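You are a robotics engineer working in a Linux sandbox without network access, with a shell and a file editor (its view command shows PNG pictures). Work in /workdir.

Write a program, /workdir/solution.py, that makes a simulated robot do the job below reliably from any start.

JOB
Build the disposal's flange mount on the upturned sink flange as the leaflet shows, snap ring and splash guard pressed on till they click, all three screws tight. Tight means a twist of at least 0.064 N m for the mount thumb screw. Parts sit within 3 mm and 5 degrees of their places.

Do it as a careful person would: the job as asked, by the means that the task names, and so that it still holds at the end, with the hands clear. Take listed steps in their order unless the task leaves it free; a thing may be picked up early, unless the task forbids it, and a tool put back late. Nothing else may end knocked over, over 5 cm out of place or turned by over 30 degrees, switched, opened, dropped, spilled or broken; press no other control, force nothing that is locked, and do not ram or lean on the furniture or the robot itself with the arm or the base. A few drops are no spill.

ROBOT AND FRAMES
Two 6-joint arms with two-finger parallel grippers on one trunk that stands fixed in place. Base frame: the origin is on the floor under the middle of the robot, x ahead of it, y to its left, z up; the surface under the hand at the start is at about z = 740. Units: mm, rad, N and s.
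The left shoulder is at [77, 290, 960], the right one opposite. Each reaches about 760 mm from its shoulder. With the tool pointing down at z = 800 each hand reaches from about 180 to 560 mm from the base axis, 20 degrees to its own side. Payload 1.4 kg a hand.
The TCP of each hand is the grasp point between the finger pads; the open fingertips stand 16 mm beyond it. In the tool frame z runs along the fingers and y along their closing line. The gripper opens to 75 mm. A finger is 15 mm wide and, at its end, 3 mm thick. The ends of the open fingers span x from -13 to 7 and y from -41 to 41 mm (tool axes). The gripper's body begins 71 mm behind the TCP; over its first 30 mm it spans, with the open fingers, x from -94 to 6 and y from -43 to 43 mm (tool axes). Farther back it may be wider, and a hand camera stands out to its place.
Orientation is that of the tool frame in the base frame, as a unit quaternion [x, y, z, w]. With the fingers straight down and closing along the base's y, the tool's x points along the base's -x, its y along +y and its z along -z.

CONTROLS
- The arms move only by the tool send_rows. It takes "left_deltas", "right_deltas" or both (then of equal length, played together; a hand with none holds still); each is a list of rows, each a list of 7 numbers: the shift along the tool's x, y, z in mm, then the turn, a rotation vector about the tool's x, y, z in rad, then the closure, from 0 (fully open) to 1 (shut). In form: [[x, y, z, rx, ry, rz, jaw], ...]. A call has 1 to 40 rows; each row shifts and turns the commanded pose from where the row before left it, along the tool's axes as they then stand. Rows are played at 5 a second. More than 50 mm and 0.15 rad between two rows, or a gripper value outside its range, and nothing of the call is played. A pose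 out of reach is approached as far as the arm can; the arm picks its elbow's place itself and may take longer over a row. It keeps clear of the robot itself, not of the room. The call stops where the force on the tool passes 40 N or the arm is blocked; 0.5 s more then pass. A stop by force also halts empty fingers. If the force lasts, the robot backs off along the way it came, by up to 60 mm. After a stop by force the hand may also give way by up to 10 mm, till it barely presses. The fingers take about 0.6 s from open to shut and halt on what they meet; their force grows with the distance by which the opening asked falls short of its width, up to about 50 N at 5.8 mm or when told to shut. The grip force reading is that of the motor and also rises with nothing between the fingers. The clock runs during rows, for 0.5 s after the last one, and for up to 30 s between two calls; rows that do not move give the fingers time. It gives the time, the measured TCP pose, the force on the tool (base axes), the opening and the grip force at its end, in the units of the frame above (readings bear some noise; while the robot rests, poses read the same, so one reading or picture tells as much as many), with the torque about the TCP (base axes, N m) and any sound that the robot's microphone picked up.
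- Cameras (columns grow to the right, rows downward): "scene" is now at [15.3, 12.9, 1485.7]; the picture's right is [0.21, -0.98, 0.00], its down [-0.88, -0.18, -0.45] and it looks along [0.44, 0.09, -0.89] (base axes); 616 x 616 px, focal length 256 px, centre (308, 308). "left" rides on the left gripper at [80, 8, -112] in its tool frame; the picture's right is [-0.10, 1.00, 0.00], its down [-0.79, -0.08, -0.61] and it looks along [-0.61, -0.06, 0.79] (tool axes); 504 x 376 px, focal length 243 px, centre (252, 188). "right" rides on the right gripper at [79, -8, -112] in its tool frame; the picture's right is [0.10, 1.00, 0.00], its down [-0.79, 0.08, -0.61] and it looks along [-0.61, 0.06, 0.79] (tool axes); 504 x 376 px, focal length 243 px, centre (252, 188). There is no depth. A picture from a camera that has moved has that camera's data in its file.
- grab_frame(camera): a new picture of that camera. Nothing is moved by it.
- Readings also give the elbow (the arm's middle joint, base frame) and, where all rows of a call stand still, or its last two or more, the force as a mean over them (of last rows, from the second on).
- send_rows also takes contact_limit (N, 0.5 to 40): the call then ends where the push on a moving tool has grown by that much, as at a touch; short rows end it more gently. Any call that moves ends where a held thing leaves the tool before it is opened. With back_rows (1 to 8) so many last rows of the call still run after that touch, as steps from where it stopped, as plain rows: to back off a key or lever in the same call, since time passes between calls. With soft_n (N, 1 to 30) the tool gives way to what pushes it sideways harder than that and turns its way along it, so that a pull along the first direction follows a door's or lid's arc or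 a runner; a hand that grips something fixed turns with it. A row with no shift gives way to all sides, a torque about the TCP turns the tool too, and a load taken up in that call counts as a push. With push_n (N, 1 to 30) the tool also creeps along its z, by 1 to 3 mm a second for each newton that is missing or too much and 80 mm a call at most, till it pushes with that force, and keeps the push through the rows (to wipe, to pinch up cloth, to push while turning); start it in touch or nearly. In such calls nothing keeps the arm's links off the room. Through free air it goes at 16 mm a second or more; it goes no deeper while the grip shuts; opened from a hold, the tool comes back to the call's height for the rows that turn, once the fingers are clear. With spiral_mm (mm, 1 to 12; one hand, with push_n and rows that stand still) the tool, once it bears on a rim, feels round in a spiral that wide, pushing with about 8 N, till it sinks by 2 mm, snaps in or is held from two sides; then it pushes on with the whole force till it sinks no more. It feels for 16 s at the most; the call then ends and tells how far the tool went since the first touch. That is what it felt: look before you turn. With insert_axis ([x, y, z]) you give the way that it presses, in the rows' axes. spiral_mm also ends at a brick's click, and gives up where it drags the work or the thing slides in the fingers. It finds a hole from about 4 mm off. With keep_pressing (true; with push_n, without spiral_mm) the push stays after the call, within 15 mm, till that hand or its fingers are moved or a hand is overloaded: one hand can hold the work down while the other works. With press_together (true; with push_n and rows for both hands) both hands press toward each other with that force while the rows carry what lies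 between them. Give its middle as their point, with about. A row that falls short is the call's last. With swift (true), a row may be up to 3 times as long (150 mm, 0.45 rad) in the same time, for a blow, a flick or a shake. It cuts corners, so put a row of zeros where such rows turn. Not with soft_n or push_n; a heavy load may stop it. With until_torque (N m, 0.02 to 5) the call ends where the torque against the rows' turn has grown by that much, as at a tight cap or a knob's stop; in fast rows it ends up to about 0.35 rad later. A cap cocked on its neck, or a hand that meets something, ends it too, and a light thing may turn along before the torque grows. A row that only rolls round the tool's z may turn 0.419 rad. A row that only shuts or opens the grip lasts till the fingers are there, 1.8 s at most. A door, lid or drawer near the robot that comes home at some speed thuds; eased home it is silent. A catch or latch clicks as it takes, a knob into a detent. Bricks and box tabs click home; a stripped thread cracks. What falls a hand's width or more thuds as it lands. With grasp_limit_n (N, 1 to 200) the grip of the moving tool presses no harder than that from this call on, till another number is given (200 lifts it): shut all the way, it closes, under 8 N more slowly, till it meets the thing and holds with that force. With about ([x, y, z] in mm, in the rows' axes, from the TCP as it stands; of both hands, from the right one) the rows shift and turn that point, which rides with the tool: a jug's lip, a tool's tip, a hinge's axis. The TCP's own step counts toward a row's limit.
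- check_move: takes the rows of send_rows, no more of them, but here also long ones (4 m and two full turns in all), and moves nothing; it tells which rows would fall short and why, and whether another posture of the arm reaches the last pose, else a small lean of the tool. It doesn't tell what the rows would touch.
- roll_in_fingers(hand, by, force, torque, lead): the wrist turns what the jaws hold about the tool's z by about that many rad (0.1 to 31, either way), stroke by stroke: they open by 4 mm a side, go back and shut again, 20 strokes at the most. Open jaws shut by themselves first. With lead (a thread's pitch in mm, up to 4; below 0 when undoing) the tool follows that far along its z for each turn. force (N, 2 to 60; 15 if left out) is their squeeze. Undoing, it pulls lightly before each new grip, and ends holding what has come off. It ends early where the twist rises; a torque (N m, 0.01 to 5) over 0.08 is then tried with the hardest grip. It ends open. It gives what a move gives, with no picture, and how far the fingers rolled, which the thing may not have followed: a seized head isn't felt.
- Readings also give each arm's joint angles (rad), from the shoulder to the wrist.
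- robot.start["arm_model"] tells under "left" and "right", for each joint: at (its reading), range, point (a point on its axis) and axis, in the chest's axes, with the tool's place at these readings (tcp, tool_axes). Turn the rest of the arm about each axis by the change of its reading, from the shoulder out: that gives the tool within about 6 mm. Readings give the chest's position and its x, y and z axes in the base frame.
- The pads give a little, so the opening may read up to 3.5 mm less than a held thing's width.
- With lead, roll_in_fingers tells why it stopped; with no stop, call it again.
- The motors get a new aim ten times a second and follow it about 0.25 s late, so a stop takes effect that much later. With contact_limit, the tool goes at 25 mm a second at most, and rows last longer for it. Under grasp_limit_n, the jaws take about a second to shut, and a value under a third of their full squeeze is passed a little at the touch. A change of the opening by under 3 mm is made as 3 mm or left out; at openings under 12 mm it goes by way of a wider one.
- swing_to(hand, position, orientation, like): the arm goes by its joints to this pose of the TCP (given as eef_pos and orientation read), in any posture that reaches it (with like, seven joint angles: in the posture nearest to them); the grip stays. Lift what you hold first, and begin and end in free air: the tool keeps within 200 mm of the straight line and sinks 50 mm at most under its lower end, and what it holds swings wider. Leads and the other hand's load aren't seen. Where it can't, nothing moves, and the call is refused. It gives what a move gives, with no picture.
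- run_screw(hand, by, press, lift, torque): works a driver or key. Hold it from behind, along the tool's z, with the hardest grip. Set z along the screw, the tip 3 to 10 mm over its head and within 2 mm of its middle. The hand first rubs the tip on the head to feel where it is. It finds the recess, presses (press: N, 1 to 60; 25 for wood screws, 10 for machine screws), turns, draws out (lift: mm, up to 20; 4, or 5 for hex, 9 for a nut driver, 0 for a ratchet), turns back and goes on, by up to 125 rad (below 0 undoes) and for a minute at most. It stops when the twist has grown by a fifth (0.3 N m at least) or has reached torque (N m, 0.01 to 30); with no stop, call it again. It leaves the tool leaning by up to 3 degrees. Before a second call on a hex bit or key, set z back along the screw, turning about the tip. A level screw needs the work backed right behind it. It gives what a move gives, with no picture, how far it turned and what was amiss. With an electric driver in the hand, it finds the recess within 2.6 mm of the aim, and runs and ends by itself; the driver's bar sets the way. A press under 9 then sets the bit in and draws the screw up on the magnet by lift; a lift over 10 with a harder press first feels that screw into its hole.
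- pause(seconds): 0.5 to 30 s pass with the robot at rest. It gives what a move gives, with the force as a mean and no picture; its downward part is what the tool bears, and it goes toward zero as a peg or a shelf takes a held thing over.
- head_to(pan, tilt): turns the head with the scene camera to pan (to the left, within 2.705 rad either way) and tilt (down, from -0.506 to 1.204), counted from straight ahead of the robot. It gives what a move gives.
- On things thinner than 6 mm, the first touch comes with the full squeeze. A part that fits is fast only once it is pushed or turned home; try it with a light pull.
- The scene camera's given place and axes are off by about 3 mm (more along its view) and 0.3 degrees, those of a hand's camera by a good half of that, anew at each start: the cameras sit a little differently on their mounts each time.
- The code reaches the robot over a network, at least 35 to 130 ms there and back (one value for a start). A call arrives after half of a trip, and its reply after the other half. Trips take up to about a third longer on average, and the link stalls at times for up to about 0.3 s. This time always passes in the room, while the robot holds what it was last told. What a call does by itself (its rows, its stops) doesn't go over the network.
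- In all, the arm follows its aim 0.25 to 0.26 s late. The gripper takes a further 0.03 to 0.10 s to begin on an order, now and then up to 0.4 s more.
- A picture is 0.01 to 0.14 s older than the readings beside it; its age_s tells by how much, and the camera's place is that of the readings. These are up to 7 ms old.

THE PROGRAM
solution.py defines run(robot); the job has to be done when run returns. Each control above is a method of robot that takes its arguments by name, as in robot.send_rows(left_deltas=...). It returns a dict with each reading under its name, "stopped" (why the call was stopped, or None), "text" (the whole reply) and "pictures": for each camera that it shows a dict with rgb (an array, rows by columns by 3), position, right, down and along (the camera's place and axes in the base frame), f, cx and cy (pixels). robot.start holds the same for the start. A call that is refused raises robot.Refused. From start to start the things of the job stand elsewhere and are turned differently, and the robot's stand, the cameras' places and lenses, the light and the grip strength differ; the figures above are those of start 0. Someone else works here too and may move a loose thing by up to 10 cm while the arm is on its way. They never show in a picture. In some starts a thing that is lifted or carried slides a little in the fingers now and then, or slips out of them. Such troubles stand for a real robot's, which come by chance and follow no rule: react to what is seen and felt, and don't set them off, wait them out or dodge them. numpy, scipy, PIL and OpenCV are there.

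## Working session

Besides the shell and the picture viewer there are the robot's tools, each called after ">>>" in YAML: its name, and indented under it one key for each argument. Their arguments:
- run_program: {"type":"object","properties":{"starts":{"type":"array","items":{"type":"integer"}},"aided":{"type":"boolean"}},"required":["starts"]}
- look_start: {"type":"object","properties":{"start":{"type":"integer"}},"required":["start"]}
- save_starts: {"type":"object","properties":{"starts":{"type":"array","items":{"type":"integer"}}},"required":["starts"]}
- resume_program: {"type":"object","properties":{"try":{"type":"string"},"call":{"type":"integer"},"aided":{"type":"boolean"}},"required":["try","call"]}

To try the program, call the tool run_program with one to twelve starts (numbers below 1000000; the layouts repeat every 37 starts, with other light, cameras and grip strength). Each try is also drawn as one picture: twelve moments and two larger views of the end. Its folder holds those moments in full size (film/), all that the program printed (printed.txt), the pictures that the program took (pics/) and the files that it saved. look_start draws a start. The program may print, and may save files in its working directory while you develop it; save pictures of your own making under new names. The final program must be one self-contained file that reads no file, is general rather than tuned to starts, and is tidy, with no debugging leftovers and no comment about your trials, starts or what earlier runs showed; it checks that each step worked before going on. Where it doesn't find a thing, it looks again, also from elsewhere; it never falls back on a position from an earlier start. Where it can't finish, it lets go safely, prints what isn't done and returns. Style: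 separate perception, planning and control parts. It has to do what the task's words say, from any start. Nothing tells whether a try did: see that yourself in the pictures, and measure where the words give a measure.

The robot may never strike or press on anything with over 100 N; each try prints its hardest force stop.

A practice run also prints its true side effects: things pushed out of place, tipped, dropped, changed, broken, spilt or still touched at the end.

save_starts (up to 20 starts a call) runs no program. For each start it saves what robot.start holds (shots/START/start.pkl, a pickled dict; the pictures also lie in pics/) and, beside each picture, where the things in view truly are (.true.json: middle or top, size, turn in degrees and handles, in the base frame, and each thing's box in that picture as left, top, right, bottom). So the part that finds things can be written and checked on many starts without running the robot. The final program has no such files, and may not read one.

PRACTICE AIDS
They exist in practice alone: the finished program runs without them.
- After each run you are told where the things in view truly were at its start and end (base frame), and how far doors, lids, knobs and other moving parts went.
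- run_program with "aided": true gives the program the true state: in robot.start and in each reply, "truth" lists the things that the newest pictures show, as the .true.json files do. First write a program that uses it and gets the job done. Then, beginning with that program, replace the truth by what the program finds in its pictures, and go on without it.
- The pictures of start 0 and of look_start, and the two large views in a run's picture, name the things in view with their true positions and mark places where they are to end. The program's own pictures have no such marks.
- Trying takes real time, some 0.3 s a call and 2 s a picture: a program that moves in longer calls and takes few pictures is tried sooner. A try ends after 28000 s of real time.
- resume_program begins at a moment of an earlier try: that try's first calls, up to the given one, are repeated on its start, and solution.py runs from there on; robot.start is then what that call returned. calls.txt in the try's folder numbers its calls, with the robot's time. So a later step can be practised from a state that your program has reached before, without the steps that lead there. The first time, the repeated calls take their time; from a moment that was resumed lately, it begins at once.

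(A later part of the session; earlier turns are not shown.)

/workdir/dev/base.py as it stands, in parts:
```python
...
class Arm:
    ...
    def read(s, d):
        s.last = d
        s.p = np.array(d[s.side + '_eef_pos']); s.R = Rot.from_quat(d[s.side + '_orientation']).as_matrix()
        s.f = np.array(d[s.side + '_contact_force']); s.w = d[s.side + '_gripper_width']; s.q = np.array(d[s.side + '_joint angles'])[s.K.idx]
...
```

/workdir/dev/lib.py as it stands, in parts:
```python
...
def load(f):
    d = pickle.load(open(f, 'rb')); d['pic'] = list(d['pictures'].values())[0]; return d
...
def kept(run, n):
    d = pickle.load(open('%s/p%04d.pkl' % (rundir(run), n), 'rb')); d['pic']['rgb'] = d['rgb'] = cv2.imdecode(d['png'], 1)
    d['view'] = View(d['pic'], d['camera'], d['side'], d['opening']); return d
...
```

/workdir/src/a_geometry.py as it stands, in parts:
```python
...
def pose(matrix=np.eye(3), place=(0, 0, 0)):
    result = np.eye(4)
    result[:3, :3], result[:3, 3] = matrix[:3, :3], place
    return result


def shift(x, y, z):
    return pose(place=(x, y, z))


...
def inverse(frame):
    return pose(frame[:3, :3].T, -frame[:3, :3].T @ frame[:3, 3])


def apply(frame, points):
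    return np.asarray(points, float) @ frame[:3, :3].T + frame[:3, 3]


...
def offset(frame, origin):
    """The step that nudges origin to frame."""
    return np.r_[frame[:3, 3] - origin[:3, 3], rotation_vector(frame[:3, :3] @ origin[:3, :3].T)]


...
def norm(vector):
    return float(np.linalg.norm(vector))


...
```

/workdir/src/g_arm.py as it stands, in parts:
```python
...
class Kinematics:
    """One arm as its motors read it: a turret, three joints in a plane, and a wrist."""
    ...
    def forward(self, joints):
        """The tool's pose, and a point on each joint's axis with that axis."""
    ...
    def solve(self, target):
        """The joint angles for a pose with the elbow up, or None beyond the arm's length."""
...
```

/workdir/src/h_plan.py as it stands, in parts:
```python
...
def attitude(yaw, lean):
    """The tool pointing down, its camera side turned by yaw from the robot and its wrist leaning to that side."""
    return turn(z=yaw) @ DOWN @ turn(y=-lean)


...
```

```bash
cd /workdir; cat src/m_job.py; cat dev/devtools.py
```

```text
# ======================================================================
# Control: looking round and moving parts
# ======================================================================

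class Load:
    """A part in a hand: where it was taken from, and its pose in the tool frame when gripped and now."""

    def __init__(self, hand, part, pinch, origin):
        self.hand, self.part, self.pinch, self.origin = hand, part, pinch, origin
        self.gripped = self.held = inverse(hand.tool) @ origin

    @property
    def frame(self):
        return self.hand.tool @ self.held

    @property
    def carrying_height(self):
        return TABLE + 112 + self.hand.tool[2, 3] - self.frame[2, 3]

    def tool_for(self, frame):
        return frame @ inverse(self.held)

    def is_lower(self, by):
        """Takes in that it is lower than it looked, and so farther along the camera's line of sight."""
        ray = self.frame[:3, 3] - self.hand.calibration.camera(self.hand.tool)[:3, 3]
        self.gripped = self.held = inverse(self.hand.tool) @ shift(*ray * by / -ray[2]) @ self.frame


class Worker:
    """The two hands, of which one works at a time, and what they have seen."""

    SIDES = (0, 20), (70, 20), (-70, 20), (35, 30), (-35, 30), (100, 10), (-100, 10), (0, 0)

    def __init__(self, robot):
        self.hands = Hand(robot, "left"), Hand(robot, "right")
        self.bench, self.working = Bench(PARTS), self.hands[1]

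    @property
    def load(self):
        return self.hands[0].load or self.hands[1].load

    def load_shapes(self):
        return [(self.load.part.shape, self.load.frame)] if self.load else []

    def nearest_hands(self, frame):
        return sorted(self.hands, key=lambda hand: hand.arm.distance(frame[:3, 3]))

    def make_room_for(self, hand):
        if hand is not self.working:
            self.working.park()
            self.working = hand
            hand.renew_aim()

    def look_at(self, hand, point, yaw, lean, distance):
        """A view of a point with an empty hand, or None if the arm cannot take the pose."""
        target = hand.arm.within_reach(viewpoint(point, yaw, lean, distance))
        if target is None:
            return None
        self.make_room_for(hand)
        if hand.closure < 1:
            hand.lift_to(TABLE + 135)
            hand.grip(0)
        try:
            hand.travel(target, TABLE + 135)
        except OutOfReach:
            return None
        return hand.look()

    def find_flange(self, hand):
        """Looks for the board where it was last seen, and then all over the table in front of the robot."""
        places = [shift(x, y, TABLE) for y in (0, 150, -150) for x in (420, 540, 320)]
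        if self.bench.board is not None:
            places = [self.bench.board] + [pose(self.bench.board, place[:3, 3]) for place in places]
        for place in places:
            point = place[:3, 3]
            view = self.look_at(hand, point, hand.arm.heading(point) / 2, 10 * DEG, 390)
            if view and self.bench.see_board(view, near=None if place is self.bench.board else place):
                return
        raise Trouble("the sink flange was not found")

    def check_board(self, hand, close=False):
        """A view from where the hand is, in which the board has been found where it was."""
        before, view = self.bench.board, self.see_load() if hand.load else hand.look()
        seen = (self.bench.track_board if close else self.bench.see_board)(view, self.load_shapes())
        if not seen or norm(self.bench.board[:2, 3] - before[:2, 3]) > 20:
            raise Trouble("the sink flange is no longer where it was")
        return view

    def fit_fingers(self, hand):
        """Learns where the hand's camera sits from its picture of the open fingers."""
        for x in (0, 0, 100, 200):
            view = hand.look()
            view.blocked[:] = False
            fit = fit_shape(view, finger_shape(hand.opening), hand.tool, [2, 2, 2, 0.002, 0.002, 0.002],
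                            (6, 4, 2.5, 1.5, 1, 1))
            LOG('   fingers %.2f' % fit.support, offset(inverse(hand.tool) @ fit.frame, np.eye(4)))  # dev
            if fit.support > 0.6:
                hand.calibration.mount = inverse(fit.frame) @ view.camera
                return
            hand.travel(pose(DOWN, (300 + x, hand.sign * 330, 920)))

    def calibrate(self, hand):
        """Learns the arm's errors from views of the board; gives the signs of where its label is."""
        hand.calibration.forget()
        self.find_flange(hand)
        signs = np.zeros(4)
        for yaw, lean in ((0, 30), (55, 0), (-45, 5), (-90, 30), (-115, 5), (-20, 15), (-70, 15)):
            view = self.look_at(hand, apply(self.bench.board, (0, 0, 20)), hand.sign * yaw * DEG, lean * DEG, 300)
            fit = view and self.bench.see_board(view)
            if fit:
                hand.calibration.learn(hand.joints, hand.way, fit)
                self.bench.board = hand.calibration.board
                signs += label_signs(fit)
                LOG('   cal', yaw, lean, 'misfit %.1f' % hand.calibration.misfit, fmt(self.bench.board), label_signs(fit))  # dev
            if hand.calibration.misfit > 80:
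                raise Trouble("the sink flange did not keep still")
            if len(hand.calibration.sightings) == 5:
                return signs
        raise Trouble("the sink flange was seen from too few sides")

    def survey(self, hand, parts, yaw=0.0, y=270):
        """Scans one hand's side of the table for loose parts."""
        for x, lean in ((310, 5), (450, 10), (590, 20)):
            point = np.array([x, hand.sign * y, TABLE])
            view = self.look_at(hand, point, yaw, lean * DEG, 380)
            if view:
                self.bench.scan(view, point, parts)

    def inspect(self, hand, part, frame):
        """Looks at a loose part from side after side till its pose is clear; None if it is not there."""
        profile, point, misses, confirmed = np.zeros(360), frame[:3, 3], 0, False
        for yaw, lean in self.SIDES:
            view = self.look_at(hand, point, hand.arm.heading(point) + yaw * DEG, lean * DEG, 250)
            if not view:
                continue
            fits = self.bench.find(view, part, point, 25) or self.bench.find(view, part, point, 140, 8)
            if not fits:
                misses += 1
                if misses >= 2 + 2 * confirmed:
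                    break
                continue
            centred, point, confirmed = norm(fits[0].frame[:2, 3] - point[:2]) < 25, fits[0].frame[:3, 3], True
            if not centred:
                profile[:] = 0
            found = read_turn(fits[0], profile, self.bench.stack()) if part.shape.folds else fits[0].frame
            if found is not None and centred:
                return found
        return None

    def locate(self, part, count=1):
        """The pose of a loose part; of several alike, the one nearest the robot."""
        for yaw, y in ((0, 270), (0.7, 130), (-0.7, 400), (None, None)):
            while self.bench.sightings[part]:
                likeliest = sorted(self.bench.sightings[part], key=lambda sighting: -sighting[0])[:count]
                frame = min((place for _, place in likeliest), key=lambda place: place[0, 3])
                found = self.inspect(self.nearest_hands(frame)[0], part, frame)
                self.bench.forget(part, frame)
                if found is not None:
                    self.bench.note(part, found, 2.0)
                    return found
            for hand in self.hands if y else ():
                self.survey(hand, [part], yaw * hand.sign, y)
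        raise Trouble(f"the {part.name} was not found")

    def feeder(self, part):
        """The hand on whose side a loose part lies."""
        sightings = self.bench.sightings[part]
        return self.nearest_hands(max(sightings, key=lambda sighting: sighting[0])[1] if sightings else self.locate(part))[0]

    def pick(self, hand, part, frame, pinch, grasp):
        """Pinches a loose part and lifts it."""
        def seen():
            place = self.bench.refit(hand.look(), part, frame)
            if place is None:
                raise Trouble(f"the {part.name} is no longer where it was")
            return place

        self.make_room_for(hand)
        hand.grip(pinch.opening)
        hand.travel(shift(0, 0, 60) @ frame @ grasp, TABLE + 135)
        frame = seen()
        hand.move(shift(0, 0, 25) @ frame @ grasp)
        frame = seen()
        for _ in range(3):
            hand.settle(frame @ grasp, 1.0, run_up=22, tries=3)
            frame = seen()
            miss = apply(inverse(frame @ grasp) @ hand.tool, TIP) - TIP
            LOG('   before grip miss', miss)  # dev
            if np.all(np.abs(miss) < [1.6, 2.0, 1.6]):
                break
        load = Load(hand, part, pinch, frame)
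        hand.grip(0)
        LOG('   gripped', hand.opening)  # dev
        if not pinch.holds(hand.opening):
            raise Trouble(f"the {part.name} is not between the fingers")
        hand.load = load
        hand.rise(25, stride=5)
        hand.rise(25)
        self.see_load()
        self.bench.forget(part, frame)

    def see_load(self):
        """Looks how the load sits in the fingers now; gives the view."""
        load = self.load
        if not load.pinch.holds(load.hand.opening):
            raise Trouble(f"the {load.part.name} slipped out of the fingers")
        view = load.hand.look()
        fit = fit_held(view, load.part.shape, load.hand.tool, load.held, load.gripped, self.bench.stack())
        held = inverse(load.hand.tool) @ fit.frame
        LOG('      held', load.part.name, 'open', load.hand.opening, 'sup %.2f' % fit.support, 'slid', offset(held, load.gripped) * [1, 1, 1, 57, 57, 57], TRUE(load.part.name, True))  # dev
        SHOW(view, 'held', [(load.part.shape, fit.frame)])  # dev
        if fit.support > 0.45:
            load.held = held
        return view

    def see_load_over(self, lug, yaw):
        """The load's pose relative to its goal, from one view of both."""
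        view = self.check_board(self.load.hand, close=True)
        if lug is not None:
            self.bench.see_lugs(view, self.load_shapes())
        place = inverse(self.bench.foot(lug) @ turn(z=yaw)) @ self.load.frame
        LOG('   over', fmt(place), 'f', self.load.hand.force)  # dev
        return place

    def lower(self, lug, yaw):
        """Centres the load over the neck or a lug, starts it on, and lets go of it as low as the fingers can go.

        Each time that it lands on the rim, the aim is put right by where it landed, and later also varied a little.
        """
        load, hand, part = self.load, self.load.hand, self.load.part
        depth, correction = min(9, part.entry - part.lowest), np.zeros(2)

        def at(height, aside=(0, 0)):
            return load.tool_for(self.bench.foot(lug) @ turn(z=yaw) @ shift(*aside, height))

        for attempt in range(12):
            aside = correction + (attempt > 2) * np.array([math.cos(2.4 * attempt), math.sin(2.4 * attempt)])
            for _ in range(4):
                hand.settle(at(part.entry + 3.5, aside), 0.6, tries=4, point=load.held[:3, 3])
                place = self.see_load_over(lug, yaw)
                if norm(place[:2, 3] - aside) < 1.0 and tilt_of(place) < 2 * DEG:
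                    break
            hand.move(at(part.entry - depth, aside), stride=3)
            place = self.see_load_over(lug, yaw)
            sunk = part.entry - place[2, 3]
            if sunk > depth / 2 and (norm(place[:2, 3]) < 6 if lug else norm(place[:2, 3]) < 3 and tilt_of(place) < 3 * DEG):
                break
            correction = np.clip(correction - 0.4 * (place[:2, 3] - aside + correction), -2, 2)
            if lug and abs(sunk) < depth / 2 and hand.force[2] > 3:
                load.is_lower(0.7 * (0.3 - sunk))
            hand.rise(12, stride=4)
        else:
            raise Trouble(f"the {part.name} would not go on")
        LOG('   attempts', attempt + 1)  # dev
        if part.lowest < part.entry - depth:
            hand.move(at(part.lowest), stride=4)
        self.release()

    def release(self):
        hand = self.load.hand
        hand.load = None
        hand.grip(hand.opening + 13)
        hand.rise(20, stride=6)
        hand.rise(40)

    def put_down(self, frame):
        """Lays the load down in a pose."""
        load, hand = self.load, self.load.hand
        hand.travel(load.tool_for(shift(0, 0, 30) @ frame), load.carrying_height - 40)
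        self.see_load()
        hand.settle(load.tool_for(shift(0, 0, 20) @ frame), 1.0, tries=3)
        hand.move(load.tool_for(frame), stride=4)
        self.bench.note(load.part, frame, 2.0)
        self.release()

    def put_back(self):
        """Lays the load down where it was taken from."""
        load = self.load
        load.hand.travel(load.tool_for(shift(0, 0, 50) @ load.origin), load.carrying_height)
        self.put_down(load.origin)

    def recover(self):
        """After trouble: frees any hand that holds no part, and lifts both clear."""
        for hand in self.hands:
            if hand.load and not hand.load.pinch.holds(hand.opening):
                hand.load = None
            if hand.tool[2, 3] < TABLE + 130:
                if hand.closure == 1 and hand.opening > 0.6 and not hand.load:
                    hand.grip(hand.opening + 13)
                hand.rise(25, stride=6)
                hand.lift_to(TABLE + 140)


import pickle, sys, os, io, time, traceback
np.set_printoptions(precision=2, suppress=True, linewidth=250)
_out = open('out.txt', 'w')
SPY = [None]
def LOG(*a): print('%4d' % (SPY[0].n if SPY[0] else 0), *a, file=_out); _out.flush()
ORIGIN = {'upturned sink flange': (0, 0, -37), 'mounting ring': (0, -6.5, -8), 'backup ring': (0, 0, -6),
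          'fiber gasket': (-8, 0, -8), 'snap ring': (-1, 0, -7.5), 'splash guard': (0, 0, -10.5), 'mount thumb screw': (0, 0, -25.5)}
def true_frame(t): return level(*t['centre'], t['yaw'] * DEG) @ shift(*ORIGIN[t['name']])
def fmt(T): return '[%.1f %.1f %.1f | yaw %.1f tilt %.1f,%.1f]' % (*T[:3, 3], yaw_of(T if T[2, 2] > 0 else T @ DOWN) / DEG, *(T[:2, 2] * np.sign(T[2, 2]) / DEG))
def TRUE(name, rel=False):
    ts = SPY[0].truth or []; b = [t for t in ts if t['name'] == 'upturned sink flange']; o = []
    for t in ts:
        if t['name'].endswith(name):
            T = true_frame(t)
            if rel and b:
                T = inverse(true_frame(b[0])) @ T
                if norm(T[:2, 3]) > 120: continue
            o.append('(%.0f %.0f %.0f y%.0f t%d)' % (*T[:3, 3], yaw_of(T) / DEG, t['tilt']))
    return 'TRUE ' + ' '.join(o) if o else ''
class Spy:
    def __init__(s, robot): s.r = robot; s.start = robot.start; s.Refused = robot.Refused; s.n = 0; s.truth = None; s.clock = 0; SPY[0] = s
    def __getattr__(s, k):
        if k.startswith('__'): raise AttributeError(k)
        def call(**kw):
            s.n += 1
            try: d = getattr(s.r, k)(**kw)
            except s.Refused as e: LOG('   REFUSED', k, e); raise
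            if k == 'grab_frame': s.truth = d.get('truth'); s.pic = list(d['pictures'].values())[0]
            else:
                s.clock = d.get('clock', s.clock); s.last = d
                extra = [l for l in d['text'].split('\n') if not l.startswith(('clock', 'left_', 'right_', 'chest', 'head pan', 'left joints allow', 'right joints allow', 'stops so far', 'hardest press of base'))]
                if extra: LOG('   [t=%.0f %s %s]' % (s.clock, k, {a: b for a, b in kw.items() if a in ('until_torque', 'push_n', 'contact_limit')}), extra)
            return d
        return call
def KEEP(hand, view):
    s = SPY[0]; view.n = s.n
    pickle.dump(dict(png=cv2.imencode('.png', s.pic['rgb'])[1], pic={k: v for k, v in s.pic.items() if k != 'rgb'}, camera=view.camera, side=hand.side, opening=hand.opening, tool=hand.tool, joints=hand.joints, way=hand.way, truth=s.truth), open('p%04d.pkl' % s.n, 'wb'))
def SHOW(view, tag, items):
    names = {id(v): k for k, v in globals().items() if isinstance(v, Shape)}
    with open('shown.pkl', 'ab') as f: pickle.dump((view.n, tag, [(names[id(s)], T) for s, T in items]), f)
def _named(): return {k: v for k, v in globals().items() if isinstance(v, (Shape, Part))} | {k + a: getattr(v, a) for k, v in globals().items() if isinstance(v, Part) for a in ('pinch', 'spare') if getattr(v, a)}
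def CHECKPOINT(job, name):
    ids = {id(v): k for k, v in _named().items()}; ids[id(SPY[0])] = 'robot'
    class P(pickle.Pickler):
        def persistent_id(self, o):
            if id(o) in ids: return ids[id(o)]
            if isinstance(o, type) and o.__name__ in globals() and globals()[o.__name__] is o and o.__module__ == __name__: return 'class ' + o.__name__
    with open('ck%04d.pkl' % SPY[0].n, 'wb') as f: P(f).dump((SPY[0].n, job))
    LOG('CHECKPOINT', name, 't=%.0f' % SPY[0].clock)
def RESTORE(robot, path):
    class U(pickle.Unpickler):
        def persistent_load(self, k): return robot if k == 'robot' else (_named() | globals())[k.split()[-1]]
    robot.n, job = U(open(path, 'rb')).load(); return job
```

```bash
cd /workdir; cat src/n_steps.py
```

```text
# ======================================================================
# The job
# ======================================================================

class Job(Worker):
    """The leaflet's steps. Each can be called again after trouble, and goes on from what is done."""

    def __init__(self, robot):
        super().__init__(robot)
        self.label, self.lug = np.zeros(4), None

    def learn_arm(self, hand):
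        if hand.closure < 0.1:
            self.fit_fingers(hand)
        self.label += self.calibrate(hand)
        hand.calibration.agree_with(self.hands[0].calibration)
        self.bench.board = hand.calibration.board
        self.survey(hand, PARTS)
        hand.arm.work_over(self.bench.trays)
        LOG('   span', hand.arm.span)  # dev

    def read_label(self):
        """Turns the board's frame so that it lies as in the leaflet."""
        LOG('label', self.label)  # dev
        self.bench.board = self.bench.board @ turn(z=self.label.argmax() * math.pi / 2)
        LOG('board', fmt(self.bench.board))  # dev

    def bring_board(self):
        """Pulls the board nearer by its neck, if it lies too far away for the arms."""
        bench = self.bench
        pull = plan_drag([hand.arm for hand in self.hands], bench.board, bench.trays)
        LOG('   pull', pull)  # dev
        if not pull.any() or SPLASH_GUARD in bench.mounted:
            return
        tips = 62 if SNAP in bench.mounted else 59
        holds = ((hand, plan_hold(hand.arm, bench.board, pull, tips, bench.stack()[1:]))
                 for hand in self.nearest_hands(bench.board))
        hand, hold = next((option for option in holds if option[1] is not None), (None, None))
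        if hand is None:
            return
        self.make_room_for(hand)
        hand.grip(22)
        hand.travel(shift(0, 0, 35) @ bench.board @ hold)
        self.check_board(hand)
        hand.move(bench.board @ hold, stride=8)
        hand.grip(0)
        LOG('   neck', hand.opening)  # dev
        if not 2 < hand.opening < 8:
            raise Trouble("the flange's neck is not between the fingers")
        start, way = hand.tool, pull / norm(pull)
        for step in range(1, 40):
            force = min(2.0 * step, 12.0) * (way + 0.3 * UP)
            pulled = hand.bear([shift(*way * 5 * max(0, step - 6)) @ start], [force])
            if not pulled or (hand.tool - start)[:3, 3] @ way > norm(pull) - 4:
                break
        LOG('   pulled', (hand.tool - start)[:3, 3])  # dev
        hand.move(hand.tool)
        bench.board = hand.tool @ inverse(start) @ bench.board
        hand.grip(20)
        hand.rise(45, stride=10)
        self.check_board(hand)

    def fetch(self, part, lug):
        """Picks a part up in such a way that it can be put on; for that it may first be turned where it lies."""
        bench = self.bench
        for may_turn in (True, True, False):
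            frame = self.locate(part, 1 if lug is None else 3 - len(bench.screws))
            goals = [(bench.foot(lug) @ level(0, 0, part.lowest, yaw), cost) for yaw, cost in part.yaws()]
            for hand in self.nearest_hands(frame):
                transfer = Transfer(hand.arm, part, bench.around(frame), bench.stack())
                cost, pinch, grasp, turned = transfer.plan(frame, goals, may_turn)
                LOG('   plan', hand.side, cost, grasp is not None and fmt(grasp), 'turned', turned is not None and fmt(turned))  # dev
                if grasp is not None:
                    break
            else:
                bench.forget(part, frame)
                raise Trouble(f"the {part.name} lies where it cannot be taken")
            self.pick(hand, part, frame, pinch, grasp)
            if turned is None:
                return
            self.put_down(turned)

    def choose_yaw(self, lug):
        load, foot = self.load, self.bench.foot(lug)

        def cost(option):
            tool = load.tool_for(foot @ level(0, 0, load.part.lowest, option[0]))
            return option[1] + load.hand.arm.strain(tool, 14 + load.pinch.widths[1], self.bench.stack(), 0.5) \
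                + load.hand.arm.strain(shift(0, 0, 40) @ tool)

        best = min(load.part.yaws(), key=cost)
        LOG('   goal', best[0] / DEG, cost(best))  # dev
        if cost(best) == math.inf or load.pinch is not load.part.pinch:
            self.put_back()
            raise Trouble(f"the {load.part.name} cannot be put on as it is held")
        return best[0]

    def carry(self, lug):
        """Brings the load over the neck or a lug, following the board if it has been moved; gives the load's yaw."""
        load, bench = self.load, self.bench
        for back in (0, 60, 120, 0, 0):
            yaw, before = self.choose_yaw(lug), bench.foot(lug)
            tool = load.tool_for(before @ level(0, 0, load.part.entry + 30, yaw))
            if back:
                tool = load.hand.arm.within_reach(tool @ shift(-0.1 * back, 0, -1.5 * back))
                if tool is None:
                    continue
            load.hand.travel(tool, load.carrying_height)
            view = self.see_load()
            seen = bench.see_board(view, self.load_shapes()) and (lug is None or bench.see_lugs(view, self.load_shapes()))
            if seen and not back and norm(bench.foot(lug)[:2, 3] - before[:2, 3]) < 15:
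                return yaw
        raise Trouble("the sink flange is not in view")

    def put_on(self, part, lug=None):
        """Puts a ring over the neck, the guard into it, or a screw into a lug of the mounting ring."""
        bench = self.bench
        if part not in bench.mounted and lug not in bench.screws:
            if not self.load:
                self.bring_board()
                self.fetch(part, lug)
            hand, yaw = self.load.hand, self.carry(lug)
            self.lower(lug, yaw)
            if lug is None:
                bench.mounted[part] = level(0, 0, part.seat, yaw)
            else:
                bench.screws[lug] = part.seat
        else:
            hand = self.nearest_hands(bench.board)[0]
            self.find_flange(hand)
        view = self.check_board(hand)
        if MOUNTING in bench.mounted:
            bench.see_lugs(view)
        fit = bench.see_mounted(view, part, lug)
        place = inverse(bench.board) @ fit.frame
        if fit.support < 0.4 or abs(place[2, 3] - part.seat) > 4 or tilt_of(place) > 5 * DEG:
            raise Trouble(f"the {part.name} does not sit in its place")

    def press(self, hand, spot, approach, height, most):
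        """Presses down with the fingertips, harder and harder, till something snaps; tells whether it did."""
        bench = self.bench

        def at(z, inward=0.0):
            return bench.board @ shift(0, 0, z) @ spot @ shift(inward, 0, 0)

        hand.travel(at(height + 40, -approach))
        self.check_board(hand)
        for _ in range(3):
            hand.settle(at(height + 19 if approach else height + 6, -approach), 0.7)
            self.check_board(hand, close=True)
            if norm((hand.tool - at(0, -approach))[:2, 3]) < 1.2:
                break
        if approach:
            hand.move(at(height + 7, -approach), at(height + 7, approach), stride=3)
        hand.move(at(height, approach), stride=3)
        self.check_board(hand, True)  # dev
        LOG('   tips', apply(inverse(bench.board) @ hand.tool, (6.6, 0, 16)))  # dev
        for force in range(6, most + 1, 2):
            bearing = hand.bear([at(height, approach)], [-force * UP])
            LOG('      press', force, hand.force, 'lead %.0f' % norm((hand.aim - hand.reading)[:3, 3]))  # dev
            snapped = "heard:" in hand.report
            if snapped or not bearing:
                break
        if bearing:
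            hand.bear([at(height, approach)] * 3, [-share * force * UP for share in (0.6, 0.3, 0)])
        hand.move(at(height + 7, -approach), at(height + 40, -approach), stride=8)
        view = self.check_board(hand)  # dev
        bench.see_mounted(view, SNAP if approach else SPLASH_GUARD)  # dev
        return snapped

    def press_snap_ring(self):
        bench = self.bench
        for hand in self.nearest_hands(bench.board):
            for spot in plan_presses(hand.arm, bench.board, yaw_of(bench.mounted[SNAP]))[:3]:
                self.make_room_for(hand)
                hand.grip(75)
                if self.press(hand, spot, 1.8, 59, 36):
                    bench.mounted[SNAP] = laid(bench.mounted[SNAP], 56)
                    return
        raise Trouble("the snap ring did not click")

    def press_guard(self):
        bench = self.bench
        for hand in self.nearest_hands(bench.board):
            for yaw in (0, 0.8, -0.8):
                yaw += hand.arm.heading(bench.board[:3, 3]) - yaw_of(bench.board)
                spots = [tips_at((0, 0, 0), yaw, lean * DEG) for lean in (0, 10, 20)]
                spot = min(spots, key=lambda spot: hand.arm.strain(bench.board @ shift(0, 0, 110) @ spot, 69))
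                self.make_room_for(hand)
                hand.grip(69)
                if self.press(hand, spot, 0, 89, 36):
                    bench.mounted[SPLASH_GUARD] = laid(bench.mounted[SPLASH_GUARD], 66)
                    return
        raise Trouble("the splash guard did not click")

    def head_of(self, lug):
        """The point on a screw's axis at which the fingertips stand when they grip its head."""
        return apply(self.bench.place_of(THUMB_SCREW, lug), (0, 0, THUMB_SCREW.pinch.tips))

    def see_screw(self, hand, lug, close=True):
        """Notes where a screw stands and how deep it is in its lug."""
        bench, view = self.bench, self.check_board(hand, close)
        bench.see_lugs(view)
        fit = bench.see_mounted(view, THUMB_SCREW, lug, play=1.5)
        if fit.support > 0.5:
            bench.screws[lug] = np.clip((inverse(bench.board) @ fit.frame)[2, 3], SEATED_SCREW, THUMB_SCREW.seat)

    def stroke(self, hand, lug, angles, ring_yaw):
        """Grips a screw's head and turns it clockwise through these angles, or till it stalls; gives how far.

        The mounting ring turns freely, so the stroke also draws it toward the yaw that it should keep.
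        """
        bench, pinch = self.bench, THUMB_SCREW.pinch
        axis = apply(inverse(hand.tool), self.head_of(lug)) * [1, 0, 1]
        hand.grip(0, force=22)
        if not pinch.holds(hand.opening):
            raise Trouble("a thumb screw's head is not between the fingers")
        start, head = hand.tool, apply(hand.tool, axis)
        misturn = np.clip(wrap(bench.ring_yaw - ring_yaw), -6 * DEG, 6 * DEG)
        drift = apply(twist(UP, bench.board[:3, 3], -misturn), head) - head
        drift[2] = -min(angles[-1] / (2 * math.pi), bench.screws[lug] - SEATED_SCREW)
        path = [shift(*drift * angle / angles[-1]) @ twist(UP, head, -angle) @ start for angle in angles]
        opening = hand.opening  # dev
        hand.follow([hand.joints_for(tool) for tool in path], until_torque=0.1)
        stalled, turned = "torque grew" in hand.report, wrap(yaw_of(start @ inverse(hand.tool)) - 2) + 2
        LOG('   stroke h %.1f' % bench.screws[lug], 'axis', axis, 'open', opening, hand.opening, 'turned %.0f' % (turned / DEG), stalled, 'drift', drift, 'end', apply(hand.tool, axis) - head, 'f', hand.force)  # dev
        before, after = (math.atan2(*apply(inverse(bench.board), point)[1::-1])
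                         for point in (self.head_of(lug), apply(hand.tool, axis)))
        bench.ring_yaw += wrap(after - before)
        bench.screws[lug] = max(SEATED_SCREW, bench.screws[lug] - turned / (2 * math.pi))
        hand.grip(pinch.opening)
        return turned, stalled

    def tighten(self, lug):
        """Turns a screw stroke by stroke till it stalls twice running."""
        bench = self.bench
        hand = self.nearest_hands(bench.foot(lug))[0]
        self.offer_lug(hand, [lug])
        lean, yaws = plan_stroke(hand.arm, self.head_of(lug), bench.stack(lug))
        LOG('   strokes', hand.side, lean, len(yaws))  # dev
        if len(yaws) < 6:
            raise Trouble("a thumb screw cannot be reached")

        def at(yaw):
            return over_head(self.head_of(lug), yaw, lean)

        self.make_room_for(hand)
        hand.grip(THUMB_SCREW.pinch.opening)
        hand.travel(shift(0, 0, 30) @ at(yaws[0]), TABLE + 135)
        self.see_screw(hand, lug, close=False)
        hand.settle(at(yaws[0]), 0.8, run_up=18, tries=3)
        fix, stalls, ring_yaw = np.zeros(3), 0, bench.ring_yaw
        for _ in range(round(700 / len(yaws))):
            self.see_screw(hand, lug)
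            miss = apply(inverse(at(yaws[0])) @ hand.tool, TIP) - TIP
            LOG('   before stroke miss', miss, 'fix', fix)  # dev
            if np.any(np.abs(miss) > [2.2, 3.5, 2.2]):
                hand.settle(at(yaws[0]), 1.0, run_up=18, tries=3)
            turned, stalled = self.stroke(hand, lug, yaws[0] - np.array(yaws[1:]), ring_yaw)
            stalls = stalls + 1 if stalled and (not stalls or turned < 0.9) else 0
            if stalls == 2:
                hand.rise(30, stride=10)
                self.see_screw(hand, lug)
                if bench.screws[lug] > SEATED_SCREW + 2.5:
                    raise Trouble("a thumb screw is stuck before its seat")
                bench.screws[lug] = SEATED_SCREW
                return
            back = [yaw for yaw in yaws[::2] if yaws[0] - yaw < turned - 0.05][::-1] or yaws[:1]
            hand.follow([hand.joints_for(shift(*fix) @ at(yaw)) for yaw in back], swift=True)
            fix -= 0.7 * (hand.tool - at(yaws[0]))[:3, 3] * (len(back) > 5)
        raise Trouble("a thumb screw does not get tight")

    def push_ring(self, hand, grasp, goal):
        """Sets the open jaws round a screw's head and leads it on till the mounting ring has this yaw."""
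        bench = self.bench

        def at(yaw):
            return bench.board @ turn(z=yaw) @ grasp

        self.make_room_for(hand)
        hand.grip(CAGE)
        hand.travel(shift(0, 0, 30) @ at(bench.ring_yaw), TABLE + 135)
        bench.see_lugs(self.check_board(hand))
        hand.settle(at(bench.ring_yaw), 1.0, run_up=18, tries=3)
        way, play = np.sign(wrap(goal - bench.ring_yaw)), (CAGE / 2 - 9.7) / LUG_RING
        lead = play + 3 * DEG
        for _ in range(6):
            here = yaw_of(inverse(bench.board) @ hand.tool @ inverse(grasp))
            angle = wrap(goal + way * lead - here)
            hand.move(*(at(here + angle * share) for share in np.linspace(0, 1, 2 + int(abs(angle) / 0.1))[1:]), stride=4)
            fingers = apply(inverse(bench.board) @ hand.tool, TIP)[:2] @ [1, 1j] / (apply(grasp, TIP)[:2] @ [1, 1j])
            bench.ring_yaw = np.angle(fingers) - way * play
            bench.see_lugs(self.check_board(hand, close=True))
            short = way * wrap(goal - bench.ring_yaw)
            LOG('   pushed: short %.1f lead %.1f fingers %.1f' % (short / DEG, lead / DEG, np.angle(fingers) / DEG), hand.force)  # dev
            if short < 1.2 * DEG:
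                break
            lead += min(0.8 * short, 8 * DEG)
        hand.move(at(bench.ring_yaw), stride=4)
        hand.rise(30, stride=10)
        bench.see_lugs(self.check_board(hand))

    def turn_ring(self, angle, tolerance):
        """Turns the mounting ring, which stays free on the neck, by its screws."""
        bench, goal = self.bench, self.bench.ring_yaw + angle
        for _ in range(7):
            angle = wrap(goal - bench.ring_yaw)
            LOG('   ring to go %.1f' % (angle / DEG))  # dev
            if abs(angle) < tolerance:
                return
            plan = plan_push([hand.arm for hand in self.hands], bench.board @ turn(z=bench.ring_yaw), bench.screws, angle)
            if plan is None:
                break
            arm, grasp, angle = plan
            hand = next(hand for hand in self.hands if hand.arm is arm)
            self.push_ring(hand, grasp, bench.ring_yaw + angle)
        raise Trouble("the mounting ring does not turn")

    def offer_lug(self, hand, lugs):
        """Chooses one of these lugs, and turns it toward the hand if it is too far away."""
        bench = self.bench
        lug, angle = plan_lug(hand.arm, bench.board @ turn(z=bench.ring_yaw), lugs, bool(bench.screws))
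        LOG('   lug', lug / DEG, 'turn', angle / DEG)  # dev
        self.turn_ring(angle, 9 * DEG)
        return lug

    def mount_screw(self, rank):
        bench = self.bench
        if len(bench.screws) == rank and not self.load:
            self.bring_board()
            self.lug = self.offer_lug(self.feeder(THUMB_SCREW), [lug for lug in LUG_ANGLES if lug not in bench.screws])
        self.put_on(THUMB_SCREW, self.lug)

    def align_lugs(self):
        """Turns the mounting ring to how the leaflet shows it."""
        self.turn_ring(-wrap(self.bench.ring_yaw, 120 * DEG), 2.2 * DEG)

    def steps(self):
        steps = [("look round with the left hand", lambda: self.learn_arm(self.hands[0])),
                 ("look round with the right hand", lambda: self.learn_arm(self.hands[1])),
                 ("find the front of the board", self.read_label)]
        steps += [(f"put on the {part.name}", lambda part=part: self.put_on(part)) for part in PARTS[:4]]
        steps += [("press the snap ring home", self.press_snap_ring)]
        for rank in range(3):
            steps += [(f"put in screw {rank + 1}", lambda rank=rank: self.mount_screw(rank)),
                      (f"tighten screw {rank + 1}", lambda: self.tighten(self.lug))]
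        return steps + [("set the mounting ring straight", self.align_lugs),
                        ("put on the splash guard", lambda: self.put_on(SPLASH_GUARD)),
                        ("press the splash guard home", self.press_guard)]

    def attempt(self, step, tries=4):
        for tries_left in range(tries - 1, -1, -1):
            try:
                return step()
            except Trouble as trouble:
                LOG('TROUBLE', trouble, traceback.extract_tb(trouble.__traceback__)[-2].name)  # dev
                if not tries_left:
                    raise
                self.recover()
                if not self.load and self.bench.board is not None:
                    self.find_flange(self.nearest_hands(self.bench.board)[0])

    def finish(self):
        """Lets go of any load and takes both hands away."""
        for action in (self.recover, lambda: self.load and self.put_back(), *(hand.park for hand in self.hands)):
            try:
                action()
            except Trouble as trouble:
                print("While clearing away:", trouble)


def run(robot):
    robot = Spy(robot)  # dev
    if RESUME: job = RESTORE(robot, RESUME)  # dev
    else:  # dev
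        job = Job(robot)  # dev
    # final: job = Job(robot)
    steps = job.steps()
    for index, (name, step) in enumerate(steps):
        if index < getattr(job, 'index', 0) or index >= STOP: continue  # dev
        job.index = index; CHECKPOINT(job, name)  # dev
        try:
            job.attempt(step)
        except Trouble as trouble:
            print(f"Stopped: {trouble}. Not done:", "; ".join(name for name, _ in steps[index:]))
            break
    job.finish()
    LOG('END t=%.0f' % robot.clock)  # dev
```

```bash
cd /workdir; cat dev/x_osc.py; cat runs/045_start13/out.txt | tail -50; cat dev/s7.py; cat dev/t8.py; cat dev/lib.py
```

```text
def run(robot):
    robot = Spy(robot); job = RESTORE(robot, RESUME); hand = job.hands[0]; part = BACKUP; bench = job.bench
    np.set_printoptions(precision=3)
    frame = job.locate(part)
    goals = [(bench.foot() @ level(0, 0, part.lowest, yaw), cost) for yaw, cost in part.yaws()]
    cost, pinch, grasp, turned = Transfer(hand.arm, part, bench.around(frame), bench.stack()).plan(frame, goals, True)
    hand.grip(pinch.opening)
    target = shift(0, 0, 60) @ frame @ grasp
    hand.travel(target, TABLE + 135)
    LOG('target', fmt(target), 'aim', fmt(hand.aim))
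    for k in range(6):
        LOG(k, robot.clock, fmt(hand.tool), fmt(hand.reading), hand.force, np.array(hand.posture), robot.last['left_elbow'])
        v = hand.look(); bench.refit(v, part, frame)
        hand._read(robot.pause(seconds=0.5))
    r = robot.grab_frame(camera='scene')
 110       found backup ring sup 0.92 merit 0.92 [641.7 313.1 748.2 | yaw -0.0 tilt -0.5,-0.0] TRUE (613 328 744 y-134 t0)
 114 target [606.6 369.8 828.7 | yaw 30.0 tilt -17.5,-9.8] aim [581.8 380.5 826.1 | yaw 32.2 tilt -11.9,-12.8]
 114 0 185.2 [612.1 370.2 843.2 | yaw 30.2 tilt -19.8,-10.0] [587.2 379.9 836.9 | yaw 31.8 tilt -14.0,-13.2] [-5.7 -0.5 -0.6] [-0.12   1.082  0.     0.749  1.031  1.772  0.407] [310.9, 329.9, 1084.0]
 115       refit backup ring sup 0.21 first 0.09 share 0.87 [625.8 327.3 749.2 | yaw -0.0 tilt -0.1,-0.9] TRUE (613 328 744 y-134 t0)
 116 1 186.4 [609.4 370.1 838.8 | yaw 30.2 tilt -19.1,-9.9] [584.3 379.8 832.8 | yaw 31.8 tilt -13.2,-13.1] [-6.1 -0.4 -0.1] [-0.12   1.093  0.     0.742  1.044  1.772  0.407] [312.9, 330.1, 1082.0]
 117       refit backup ring sup 0.93 first 0.93 share 0.96 [644.7 315.5 747.9 | yaw 0.0 tilt -0.5,0.0] TRUE (613 328 744 y-134 t0)
 118 2 187.6 [609.5 370.1 838.9 | yaw 30.2 tilt -19.1,-9.9] [584.4 379.8 832.9 | yaw 31.8 tilt -13.2,-13.1] [-5.8  0.4 -0.9] [-0.12   1.093  0.     0.742  1.044  1.772  0.407] [313.1, 331.0, 1080.9]
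 119       refit backup ring sup 0.93 first 0.93 share 0.95 [644.7 315.4 748.0 | yaw 0.0 tilt -0.5,-0.0] TRUE (613 328 744 y-134 t0)
 120 3 188.9 [609.6 370.2 838.9 | yaw 30.2 tilt -19.1,-9.9] [584.5 379.9 832.9 | yaw 31.8 tilt -13.2,-13.1] [-5.2 -0.6 -0.7] [-0.12   1.093  0.     0.742  1.044  1.772  0.407] [313.1, 331.0, 1080.9]
 121       refit backup ring sup 0.93 first 0.93 share 0.95 [644.6 315.4 747.9 | yaw 0.0 tilt -0.5,0.0] TRUE (613 328 744 y-134 t0)
 122 4 190.1 [609.6 370.3 838.9 | yaw 30.2 tilt -19.1,-9.9] [584.5 380.0 832.9 | yaw 31.8 tilt -13.2,-13.1] [-5.5  0.2  0. ] [-0.12   1.093  0.     0.74   1.044  1.772  0.407] [313.1, 331.0, 1080.9]
 123       refit backup ring sup 0.93 first 0.93 share 0.95 [644.5 315.4 747.9 | yaw 0.0 tilt -0.5,0.0] TRUE (613 328 744 y-134 t0)
 124 5 191.3 [609.7 370.3 839.0 | yaw 30.2 tilt -19.1,-9.9] [584.6 380.0 833.0 | yaw 31.8 tilt -13.2,-13.1] [-5.1 -1.5  0.3] [-0.12   1.093  0.     0.74   1.044  1.772  0.407] [313.1, 331.0, 1080.9]
 125       refit backup ring sup 0.93 first 0.93 share 0.95 [644.5 315.4 748.0 | yaw 0.0 tilt -0.5,0.0] TRUE (613 328 744 y-134 t0)
"""summary of a batch"""
import re,sys,glob
for f in sorted(glob.glob('runs/%s_start*/out.txt'%sys.argv[1])):
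    print(f); name=''; att=[]
    for l in open(f):
        if 'CHECKPOINT' in l: name=l.split('CHECKPOINT')[1].split(' t=')[0].strip()
        if 'TROUBLE' in l or 'REFUSED' in l or ('heard' in l and 'snap' not in l) or ('stopped' in l and 'torque grew' not in l) or 'out of reach' in l: print('    ',name,':',l.strip()[:220])
        m=re.search(r'goal (\S+) (\S+)',l)
        if m and float(m[2])>9: print('    ',name,':',l.strip())
        m=re.search(r'attempts (\d+)',l)
        if m: att.append(m[1])
    print('     attempts',' '.join(att))
exec(open('/workdir/dev/lib.py').read())
import json
ORIGIN['backup ring tray']=(0,0,0); ORIGIN['mounting ring tray']=(0,0,0)
for s in (range(int(sys.argv[1]),37,2) if len(sys.argv)==2 else map(int,sys.argv[2:])):
    t0=time.time(); d=pickle.load(open(f'shots/{s}/start.pkl','rb')); th={}
    for c in ('scene','left','right'):
        for t in json.load(open(f'shots/{s}/pics/000_{c}.true.json'))['things']: th[(t['name'],*t['centre'])]=t
    th=list(th.values()); T=lambda n:[true_frame(t) for t in th if t['name']==n]
    arms=[]
    for side in ('left','right'):
        k=Kinematics(d['arm_model'][side],np.array(d['chest position'])); arms.append(Arm(k,Calibration(k,np.eye(4))))
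    board=T('upturned sink flange')[0]
    trays=np.vstack([apply(f,[(x,y,0) for x in range(-125,126,5) for y in range(-165,166,5)])[:,:2] for n in ('backup ring tray','mounting ring tray') for f in T(n)])
    for a in arms: a.work_over(trays)
    pull=plan_drag(arms,board,trays); board=shift(*pull)@board
    o='%2d pull %d,%d dL %d dR %d'%(s,*pull[:2],arms[0].distance(board[:3,3]),arms[1].distance(board[:3,3])); around=[(BOARD,board)]
    def lean_of(g): return -round(math.asin(g[2,0])/DEG)
    for part,n in zip(PARTS,('fiber gasket','backup ring','mounting ring','snap ring','mount thumb screw','splash guard')):
        arm=arms[0 if part in (FIBER_GASKET,BACKUP) else 1]
        if part is THUMB_SCREW:
            S=sorted((T(n)*3)[:3],key=lambda f:f[0,3]) if T(n) else [shift(-65-50*k,0,3)@T('splash guard')[0] for k in (2,1,0)]
            for i,a in enumerate(sorted(LUG_ANGLES,key=lambda a:arm.distance(apply(board@turn(z=a),(LUG_RING,0,0))))):
                hole=board@turn(z=a)@shift(LUG_RING,0,47)
                c,_,g,_=Transfer(arm,part,[(SCREW,f) for f in S[i+1:] if norm(f-S[i])>9]+[(GUARD,T('splash guard')[0])],around).plan(pose(place=S[i][:3,3]),[(pose(place=hole[:3,3])@turn(z=y),c) for y,c in part.yaws()],True)
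                head=apply(hole,(0,0,34)); l,ys=plan_stroke(min(arms,key=lambda a:a.distance(head)),head,around)
                o+=' | scr %.1f l%s n%d'%(c,lean_of(g) if g is not None else '',len(ys)); around.append((SCREW,hole@shift(0,0,-5.5)))
            o+=' nu%d'%(plan_nudge(arms,board,46) is not None)
            continue
        c,p,g,turned=Transfer(arm,part,[(BOARD,board)],around).plan(T(n)[0],[(board@level(0,0,part.lowest,y),c) for y,c in part.yaws()],True)
        if g is None: o+=' | %s NONE'%n[:3]; continue
        o+=' | %s %.1f l%d'%(n[:3],c,lean_of(g))+(' t%d'%(yaw_of(inverse(T(n)[0])@turned)/DEG) if turned is not None else '')+(' SPARE' if p is part.spare else '')
        around.append((part.shape,board@shift(0,0,part.seat)))
    print(o,'t%.0f'%(time.time()-t0),flush=True)
import pickle, glob, sys, time, os
from PIL import Image
def LOG(*a): pass
for _f in sorted(glob.glob('/workdir/src/[a-y]_*.py')): exec(compile(open(_f).read(), _f, 'exec'))
np.set_printoptions(precision=2, suppress=True, linewidth=170)
def load(f):
    d = pickle.load(open(f, 'rb')); d['pic'] = list(d['pictures'].values())[0]; return d
def rundir(run): return run if run.startswith("/") else "/workdir/runs/" + run if os.path.isdir("/workdir/runs/" + run) else glob.glob("/workdir/runs/%s*" % run)[0]
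def kept(run, n):
    d = pickle.load(open('%s/p%04d.pkl' % (rundir(run), n), 'rb')); d['pic']['rgb'] = d['rgb'] = cv2.imdecode(d['png'], 1)
    d['view'] = View(d['pic'], d['camera'], d['side'], d['opening']); return d
def shown(run):
    o = []
    with open(rundir(run) + '/shown.pkl', 'rb') as f:
        while True:
            try: n, tag, items = pickle.load(f)
            except EOFError: return o
            o.append((n, tag, [(globals()[s], T) for s, T in items if s in globals()]))
def truth(d, name): return [t for t in d['truth'] or [] if t['name'].endswith(name)]
def overlay(view, rgb, items, sc=3, crop=True, size=None, dot=14):
    im = cv2.resize(rgb, None, fx=sc, fy=sc, interpolation=cv2.INTER_CUBIC); allp = [np.zeros((0, 2))]
    for k, (shape, frame, *o) in enumerate(items):
        rows, px, out = view.expect(shape, frame, *(o or [[(s, T) for j, (s, T, *_) in enumerate(items) if j != k]]))
        if shape is not BOARD or len(items) == 1: allp.append(px)
        for (u, v), r in zip(px, rows): cv2.circle(im, (int((u * sc - .5) * 16), int((v * sc - .5) * 16)), dot, (255, 0, 255) if not r[13] else (0, 255, 255), -1, cv2.LINE_AA, 4)
    px = np.vstack(allp)
    if crop and len(px):
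        a = np.maximum((px.min(0) - 20) * sc, 0).astype(int); b = ((px.max(0) + 20) * sc).astype(int); im = im[a[1]:b[1], a[0]:b[0]]
    if size: k = size / max(im.shape[:2]); im = cv2.resize(im, None, fx=k, fy=k, interpolation=cv2.INTER_AREA if k < 1 else cv2.INTER_CUBIC)
    return im
def sheet(ims, cols, out='/workdir/m.png', rot=True, labels=None):
    H = max(m.shape[0] for m in ims); W = max(m.shape[1] for m in ims)
    o = np.zeros((H * ((len(ims) + cols - 1) // cols), W * cols, 3), np.uint8)
    for i, m in enumerate(ims):
        m = np.ascontiguousarray(m[::-1, ::-1] if rot else m)
        if labels: cv2.putText(m, str(labels[i]), (3, 14), 0, 0.5, (255, 255, 0), 1, cv2.LINE_AA)
        o[(i // cols) * H:(i // cols) * H + m.shape[0], (i % cols) * W:(i % cols) * W + m.shape[1]] = m
    Image.fromarray(o).save(out)
ORIGIN = {'upturned sink flange': (0, 0, -37), 'mounting ring': (0, -6.5, -8), 'backup ring': (0, 0, -6),'fiber gasket': (-8, 0, -8), 'snap ring': (-1, 0, -7.5), 'splash guard': (0, 0, -10.5), 'mount thumb screw': (0, 0, -25.5)}
def true_frame(t): return level(*t['centre'], t['yaw'] * DEG) @ shift(*ORIGIN[t['name']])
def fmt(T): return '[%.1f %.1f %.1f | yaw %.1f tilt %.1f,%.1f]' % (*T[:3, 3], yaw_of(T if T[2, 2] > 0 else T @ DOWN) / DEG, *(T[:2, 2] * np.sign(T[2, 2]) / DEG))
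def rawview(pic, side, opening):
    return View(pic, pose(Rotation.from_matrix(np.c_[pic['right'], pic['down'], pic['along']]).as_matrix(), pic['position']), side, opening)
```

```bash
cd /workdir; python3 dev/s7.py 044; ls runs | tail -15
```

```text
runs/044_start1/out.txt
     put on the fiber gasket : 95    goal 59.99999999999999 10.6
     attempts 2 1 2 2 1 1 1 1
runs/044_start13/out.txt
     look round with the left hand : 16 TROUBLE the sink flange did not keep still learn_arm
     put on the backup ring : 115 TROUBLE the backup ring is no longer where it was pick
     put on the backup ring : 127 TROUBLE the backup ring is no longer where it was pick
     put on the backup ring : 138 TROUBLE the backup ring is no longer where it was pick
     put on the backup ring : 150 TROUBLE the backup ring is no longer where it was pick
     attempts 1
runs/044_start2/out.txt
     attempts 1 1 1 1 3 1 1 1
runs/044_start3/out.txt
     put on the backup ring : 133 TROUBLE the backup ring is no longer where it was pick
     attempts 1 1 1 1 1 1 2 1
runs/044_start31/out.txt
     put on the mounting ring : 171    [t=240 send_rows {}] ['stopped in row 6 (right hand): the held thing left the tool; the commanded pose is now the measured one']
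     put on the mounting ring : 172 TROUBLE the right hand was stopped move
     put on the snap ring : 266    [t=362 send_rows {}] ["right hand out of reach, approached as far as the arm can: row 1 (row 1: the arm would meet the robot's body; short by 15.0 mm and 0.017 rad)"]
     put on the snap ring : 267 TROUBLE the right hand fell short move
     put on the snap ring : 294    goal 135.0 11.955285907298943
     attempts 1 1 1 1 1 2 1 2
runs/044_start4/out.txt
     put on the mounting ring : 163 TROUBLE the mounting ring does not sit in its place <lambda>
     attempts 1 1 1 4 1 1 1 1
runs/044_start6/out.txt
     attempts 1 1 1 1 1 1 1 1
runs/044_start7/out.txt
     attempts 1 1 1 1 1 1 1 1
runs/044_start8/out.txt
     attempts 1 1 1 2 1 1 1 1
runs/044_start9/out.txt
     attempts 1 1 1 1 2 1 1 1
040_start7
041_start18
042_start18
043_start1
044_start1
044_start13
044_start2
044_start3
044_start31
044_start4
044_start6
044_start7
044_start8
044_start9
045_start13
```

```bash
cd /workdir; cat > dev/s8.py <<'E'
"""how far the camera moved between the end of a move and the picture"""
exec(open('/workdir/dev/lib.py').read())
for run in sys.argv[1:]:
    s=int(run.split('start')[1]); d0=pickle.load(open(f'shots/{s}/start.pkl','rb')); K={};M={}
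    for side in ('left','right'):
        K[side]=Kinematics(d0['arm_model'][side],np.array(d0['chest position']))
        p=d0['pictures'][side]; R=pose(Rotation.from_quat(d0[side+'_orientation']).as_matrix(),d0[side+'_eef_pos'])
        M[side]=apply(inverse(R),p['position'])
    o=[]
    for f in sorted(glob.glob(f'runs/{run}/p*.pkl')):
        if 'pics' in f: continue
        d=pickle.load(open(f,'rb'))
        o.append((norm(apply(K[d['side']].forward(d['joints'])[0],M[d['side']])-d['pic']['position']),f[-8:-4]))
    a=np.array([x[0] for x in o]); print(run,len(a),np.percentile(a,[10,50,75,90,95,99]),[(n,round(v,1)) for v,n in sorted(o)[-6:]])
print(d['pic'].keys())
E
python3 dev/s8.py 044_start1 044_start13 044_start3 044_start4 044_start31
```

```text
044_start1 183 [0.41 1.1  1.41 1.63 1.79 1.91] [('0138', 1.9), ('0481', 1.9), ('0142', 1.9), ('0252', 1.9), ('0131', 1.9), ('0210', 2.0)]
044_start13 49 [0.41 0.75 1.16 1.8  2.31 5.54] [('0037', 1.8), ('0050', 1.8), ('0016', 2.2), ('0030', 2.4), ('0150', 2.5), ('0127', 8.3)]
044_start3 176 [0.37 1.13 1.33 1.51 1.64 1.76] [('0535', 1.7), ('0670', 1.7), ('0545', 1.7), ('0365', 1.8), ('0092', 1.8), ('0371', 1.9)]
044_start4 167 [0.36 0.96 1.36 1.87 2.08 2.3 ] [('0590', 2.2), ('0422', 2.2), ('0418', 2.2), ('0406', 2.3), ('0592', 2.3), ('0408', 2.4)]
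044_start31 195 [0.37 1.44 1.77 1.97 2.09 2.3 ] [('0860', 2.2), ('0139', 2.2), ('0146', 2.2), ('0151', 2.3), ('0144', 2.5), ('0225', 2.7)]
dict_keys(['position', 'right', 'down', 'along', 'f', 'cx', 'cy', 'age_s'])
```

```bash
cd /workdir; cat > dev/t.py <<'E'
exec(open('/workdir/dev/lib.py').read())
d0=pickle.load(open(f'shots/1/start.pkl','rb'))
K=Kinematics(d0['arm_model']['left'],np.array(d0['chest position']))
for p,y,l in (((305,137,970),0,0),((500,100,800),0.5,0.3),((600,300,800),-1,0.2),((400,0,850),1,0)):
    R=shift(*p)@attitude(y,l); print(offset(K.forward(K.solve(R))[0],R))
print(d0.keys()); print(d0['left_orientation'], d0['left_eef_pos'], d0['pictures']['left']['position'])
for n in (130,131,138,142):
    try:
        d=kept('044_start1',n); T=K.forward(d['joints'])[0]; print(n,d['side'],apply(inverse(T),d['pic']['position']), d['pic']['age_s'])
    except Exception as e: print(e)
R=pose(Rotation.from_quat(d0['left_orientation']).as_matrix(),d0['left_eef_pos']); print(apply(inverse(R),d0['pictures']['left']['position']))
E
python3 dev/t.py; grep -n "grab_frame" runs/044_start1/calls.txt | head -3; head -20 runs/044_start1/calls.txt | cut -c1-200
```

```text
[-0.02 -0.04  0.    0.    0.   -0.  ]
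[-0.01 -0.04  0.    0.    0.    0.  ]
1:1 0.1 s grab_frame
6:6 6.0 s grab_frame
8:8 11.6 s grab_frame
1 0.1 s grab_frame
2 2.3 s send_rows
3 3.1 s swing_to
4 4.2 s send_rows
5 6.0 s send_rows
6 6.0 s grab_frame
7 11.6 s send_rows
8 11.6 s grab_frame
9 14.6 s send_rows
10 14.7 s grab_frame
11 19.1 s send_rows
12 19.2 s grab_frame
13 22.2 s send_rows
14 22.3 s grab_frame
15 24.1 s send_rows
16 24.1 s grab_frame
17 28.4 s send_rows
18 28.5 s grab_frame
19 33.8 s send_rows
20 33.9 s grab_frameTraceback (most recent call last):
  File "/workdir/dev/t.py", line 5, in <module>
    R=shift(*p)@attitude(y,l); print(offset(K.forward(K.solve(R))[0],R))
                                            ~~~~~~~~~^^^^^^^^^^^^
  File "/workdir/src/g_arm.py", line 33, in forward
    for point, axis, angle in zip(self.points, self.axes, joints - self.rest):
                                                          ~~~~~~~^~~~~~~~~~~
TypeError: unsupported operand type(s) for -: 'NoneType' and 'float'
```

```bash
cd /workdir; sed -i 's/((600,300,800),-1,0.2),//' dev/t.py; python3 dev/t.py
```

```text
[-0.02 -0.04  0.    0.    0.   -0.  ]
[-0.01 -0.04  0.    0.    0.    0.  ]
[-0.01 -0.03 -0.    0.    0.   -0.  ]
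dict_keys(['stopped', 'text', 'clock', 'left_eef_pos', 'left_orientation', 'left_contact_force', 'left_wrist_torque', 'left_gripper_width', 'left_gripper_force', 'left_joint angles', 'left_elbow', 'right_eef_pos', 'right_orientation', 'right_contact_force', 'right_wrist_torque', 'right_gripper_width', 'right_gripper_force', 'right_joint angles', 'right_elbow', 'chest position', 'chest axes', 'pictures', 'arm_model'])
[0.002, 1.0, -0.005, -0.001] [304.1, 135.1, 969.8] [ 224.6  145.1 1082.7]
[Errno 2] No such file or directory: '/workdir/runs/044_start1/p0130.pkl'
131 left [  77.83    8.34 -112.77] 0.019
138 left [  77.91    8.45 -112.54] 0.043
142 left [  77.9     8.31 -112.55] 0.02
[  79.76    8.55 -112.83]
```

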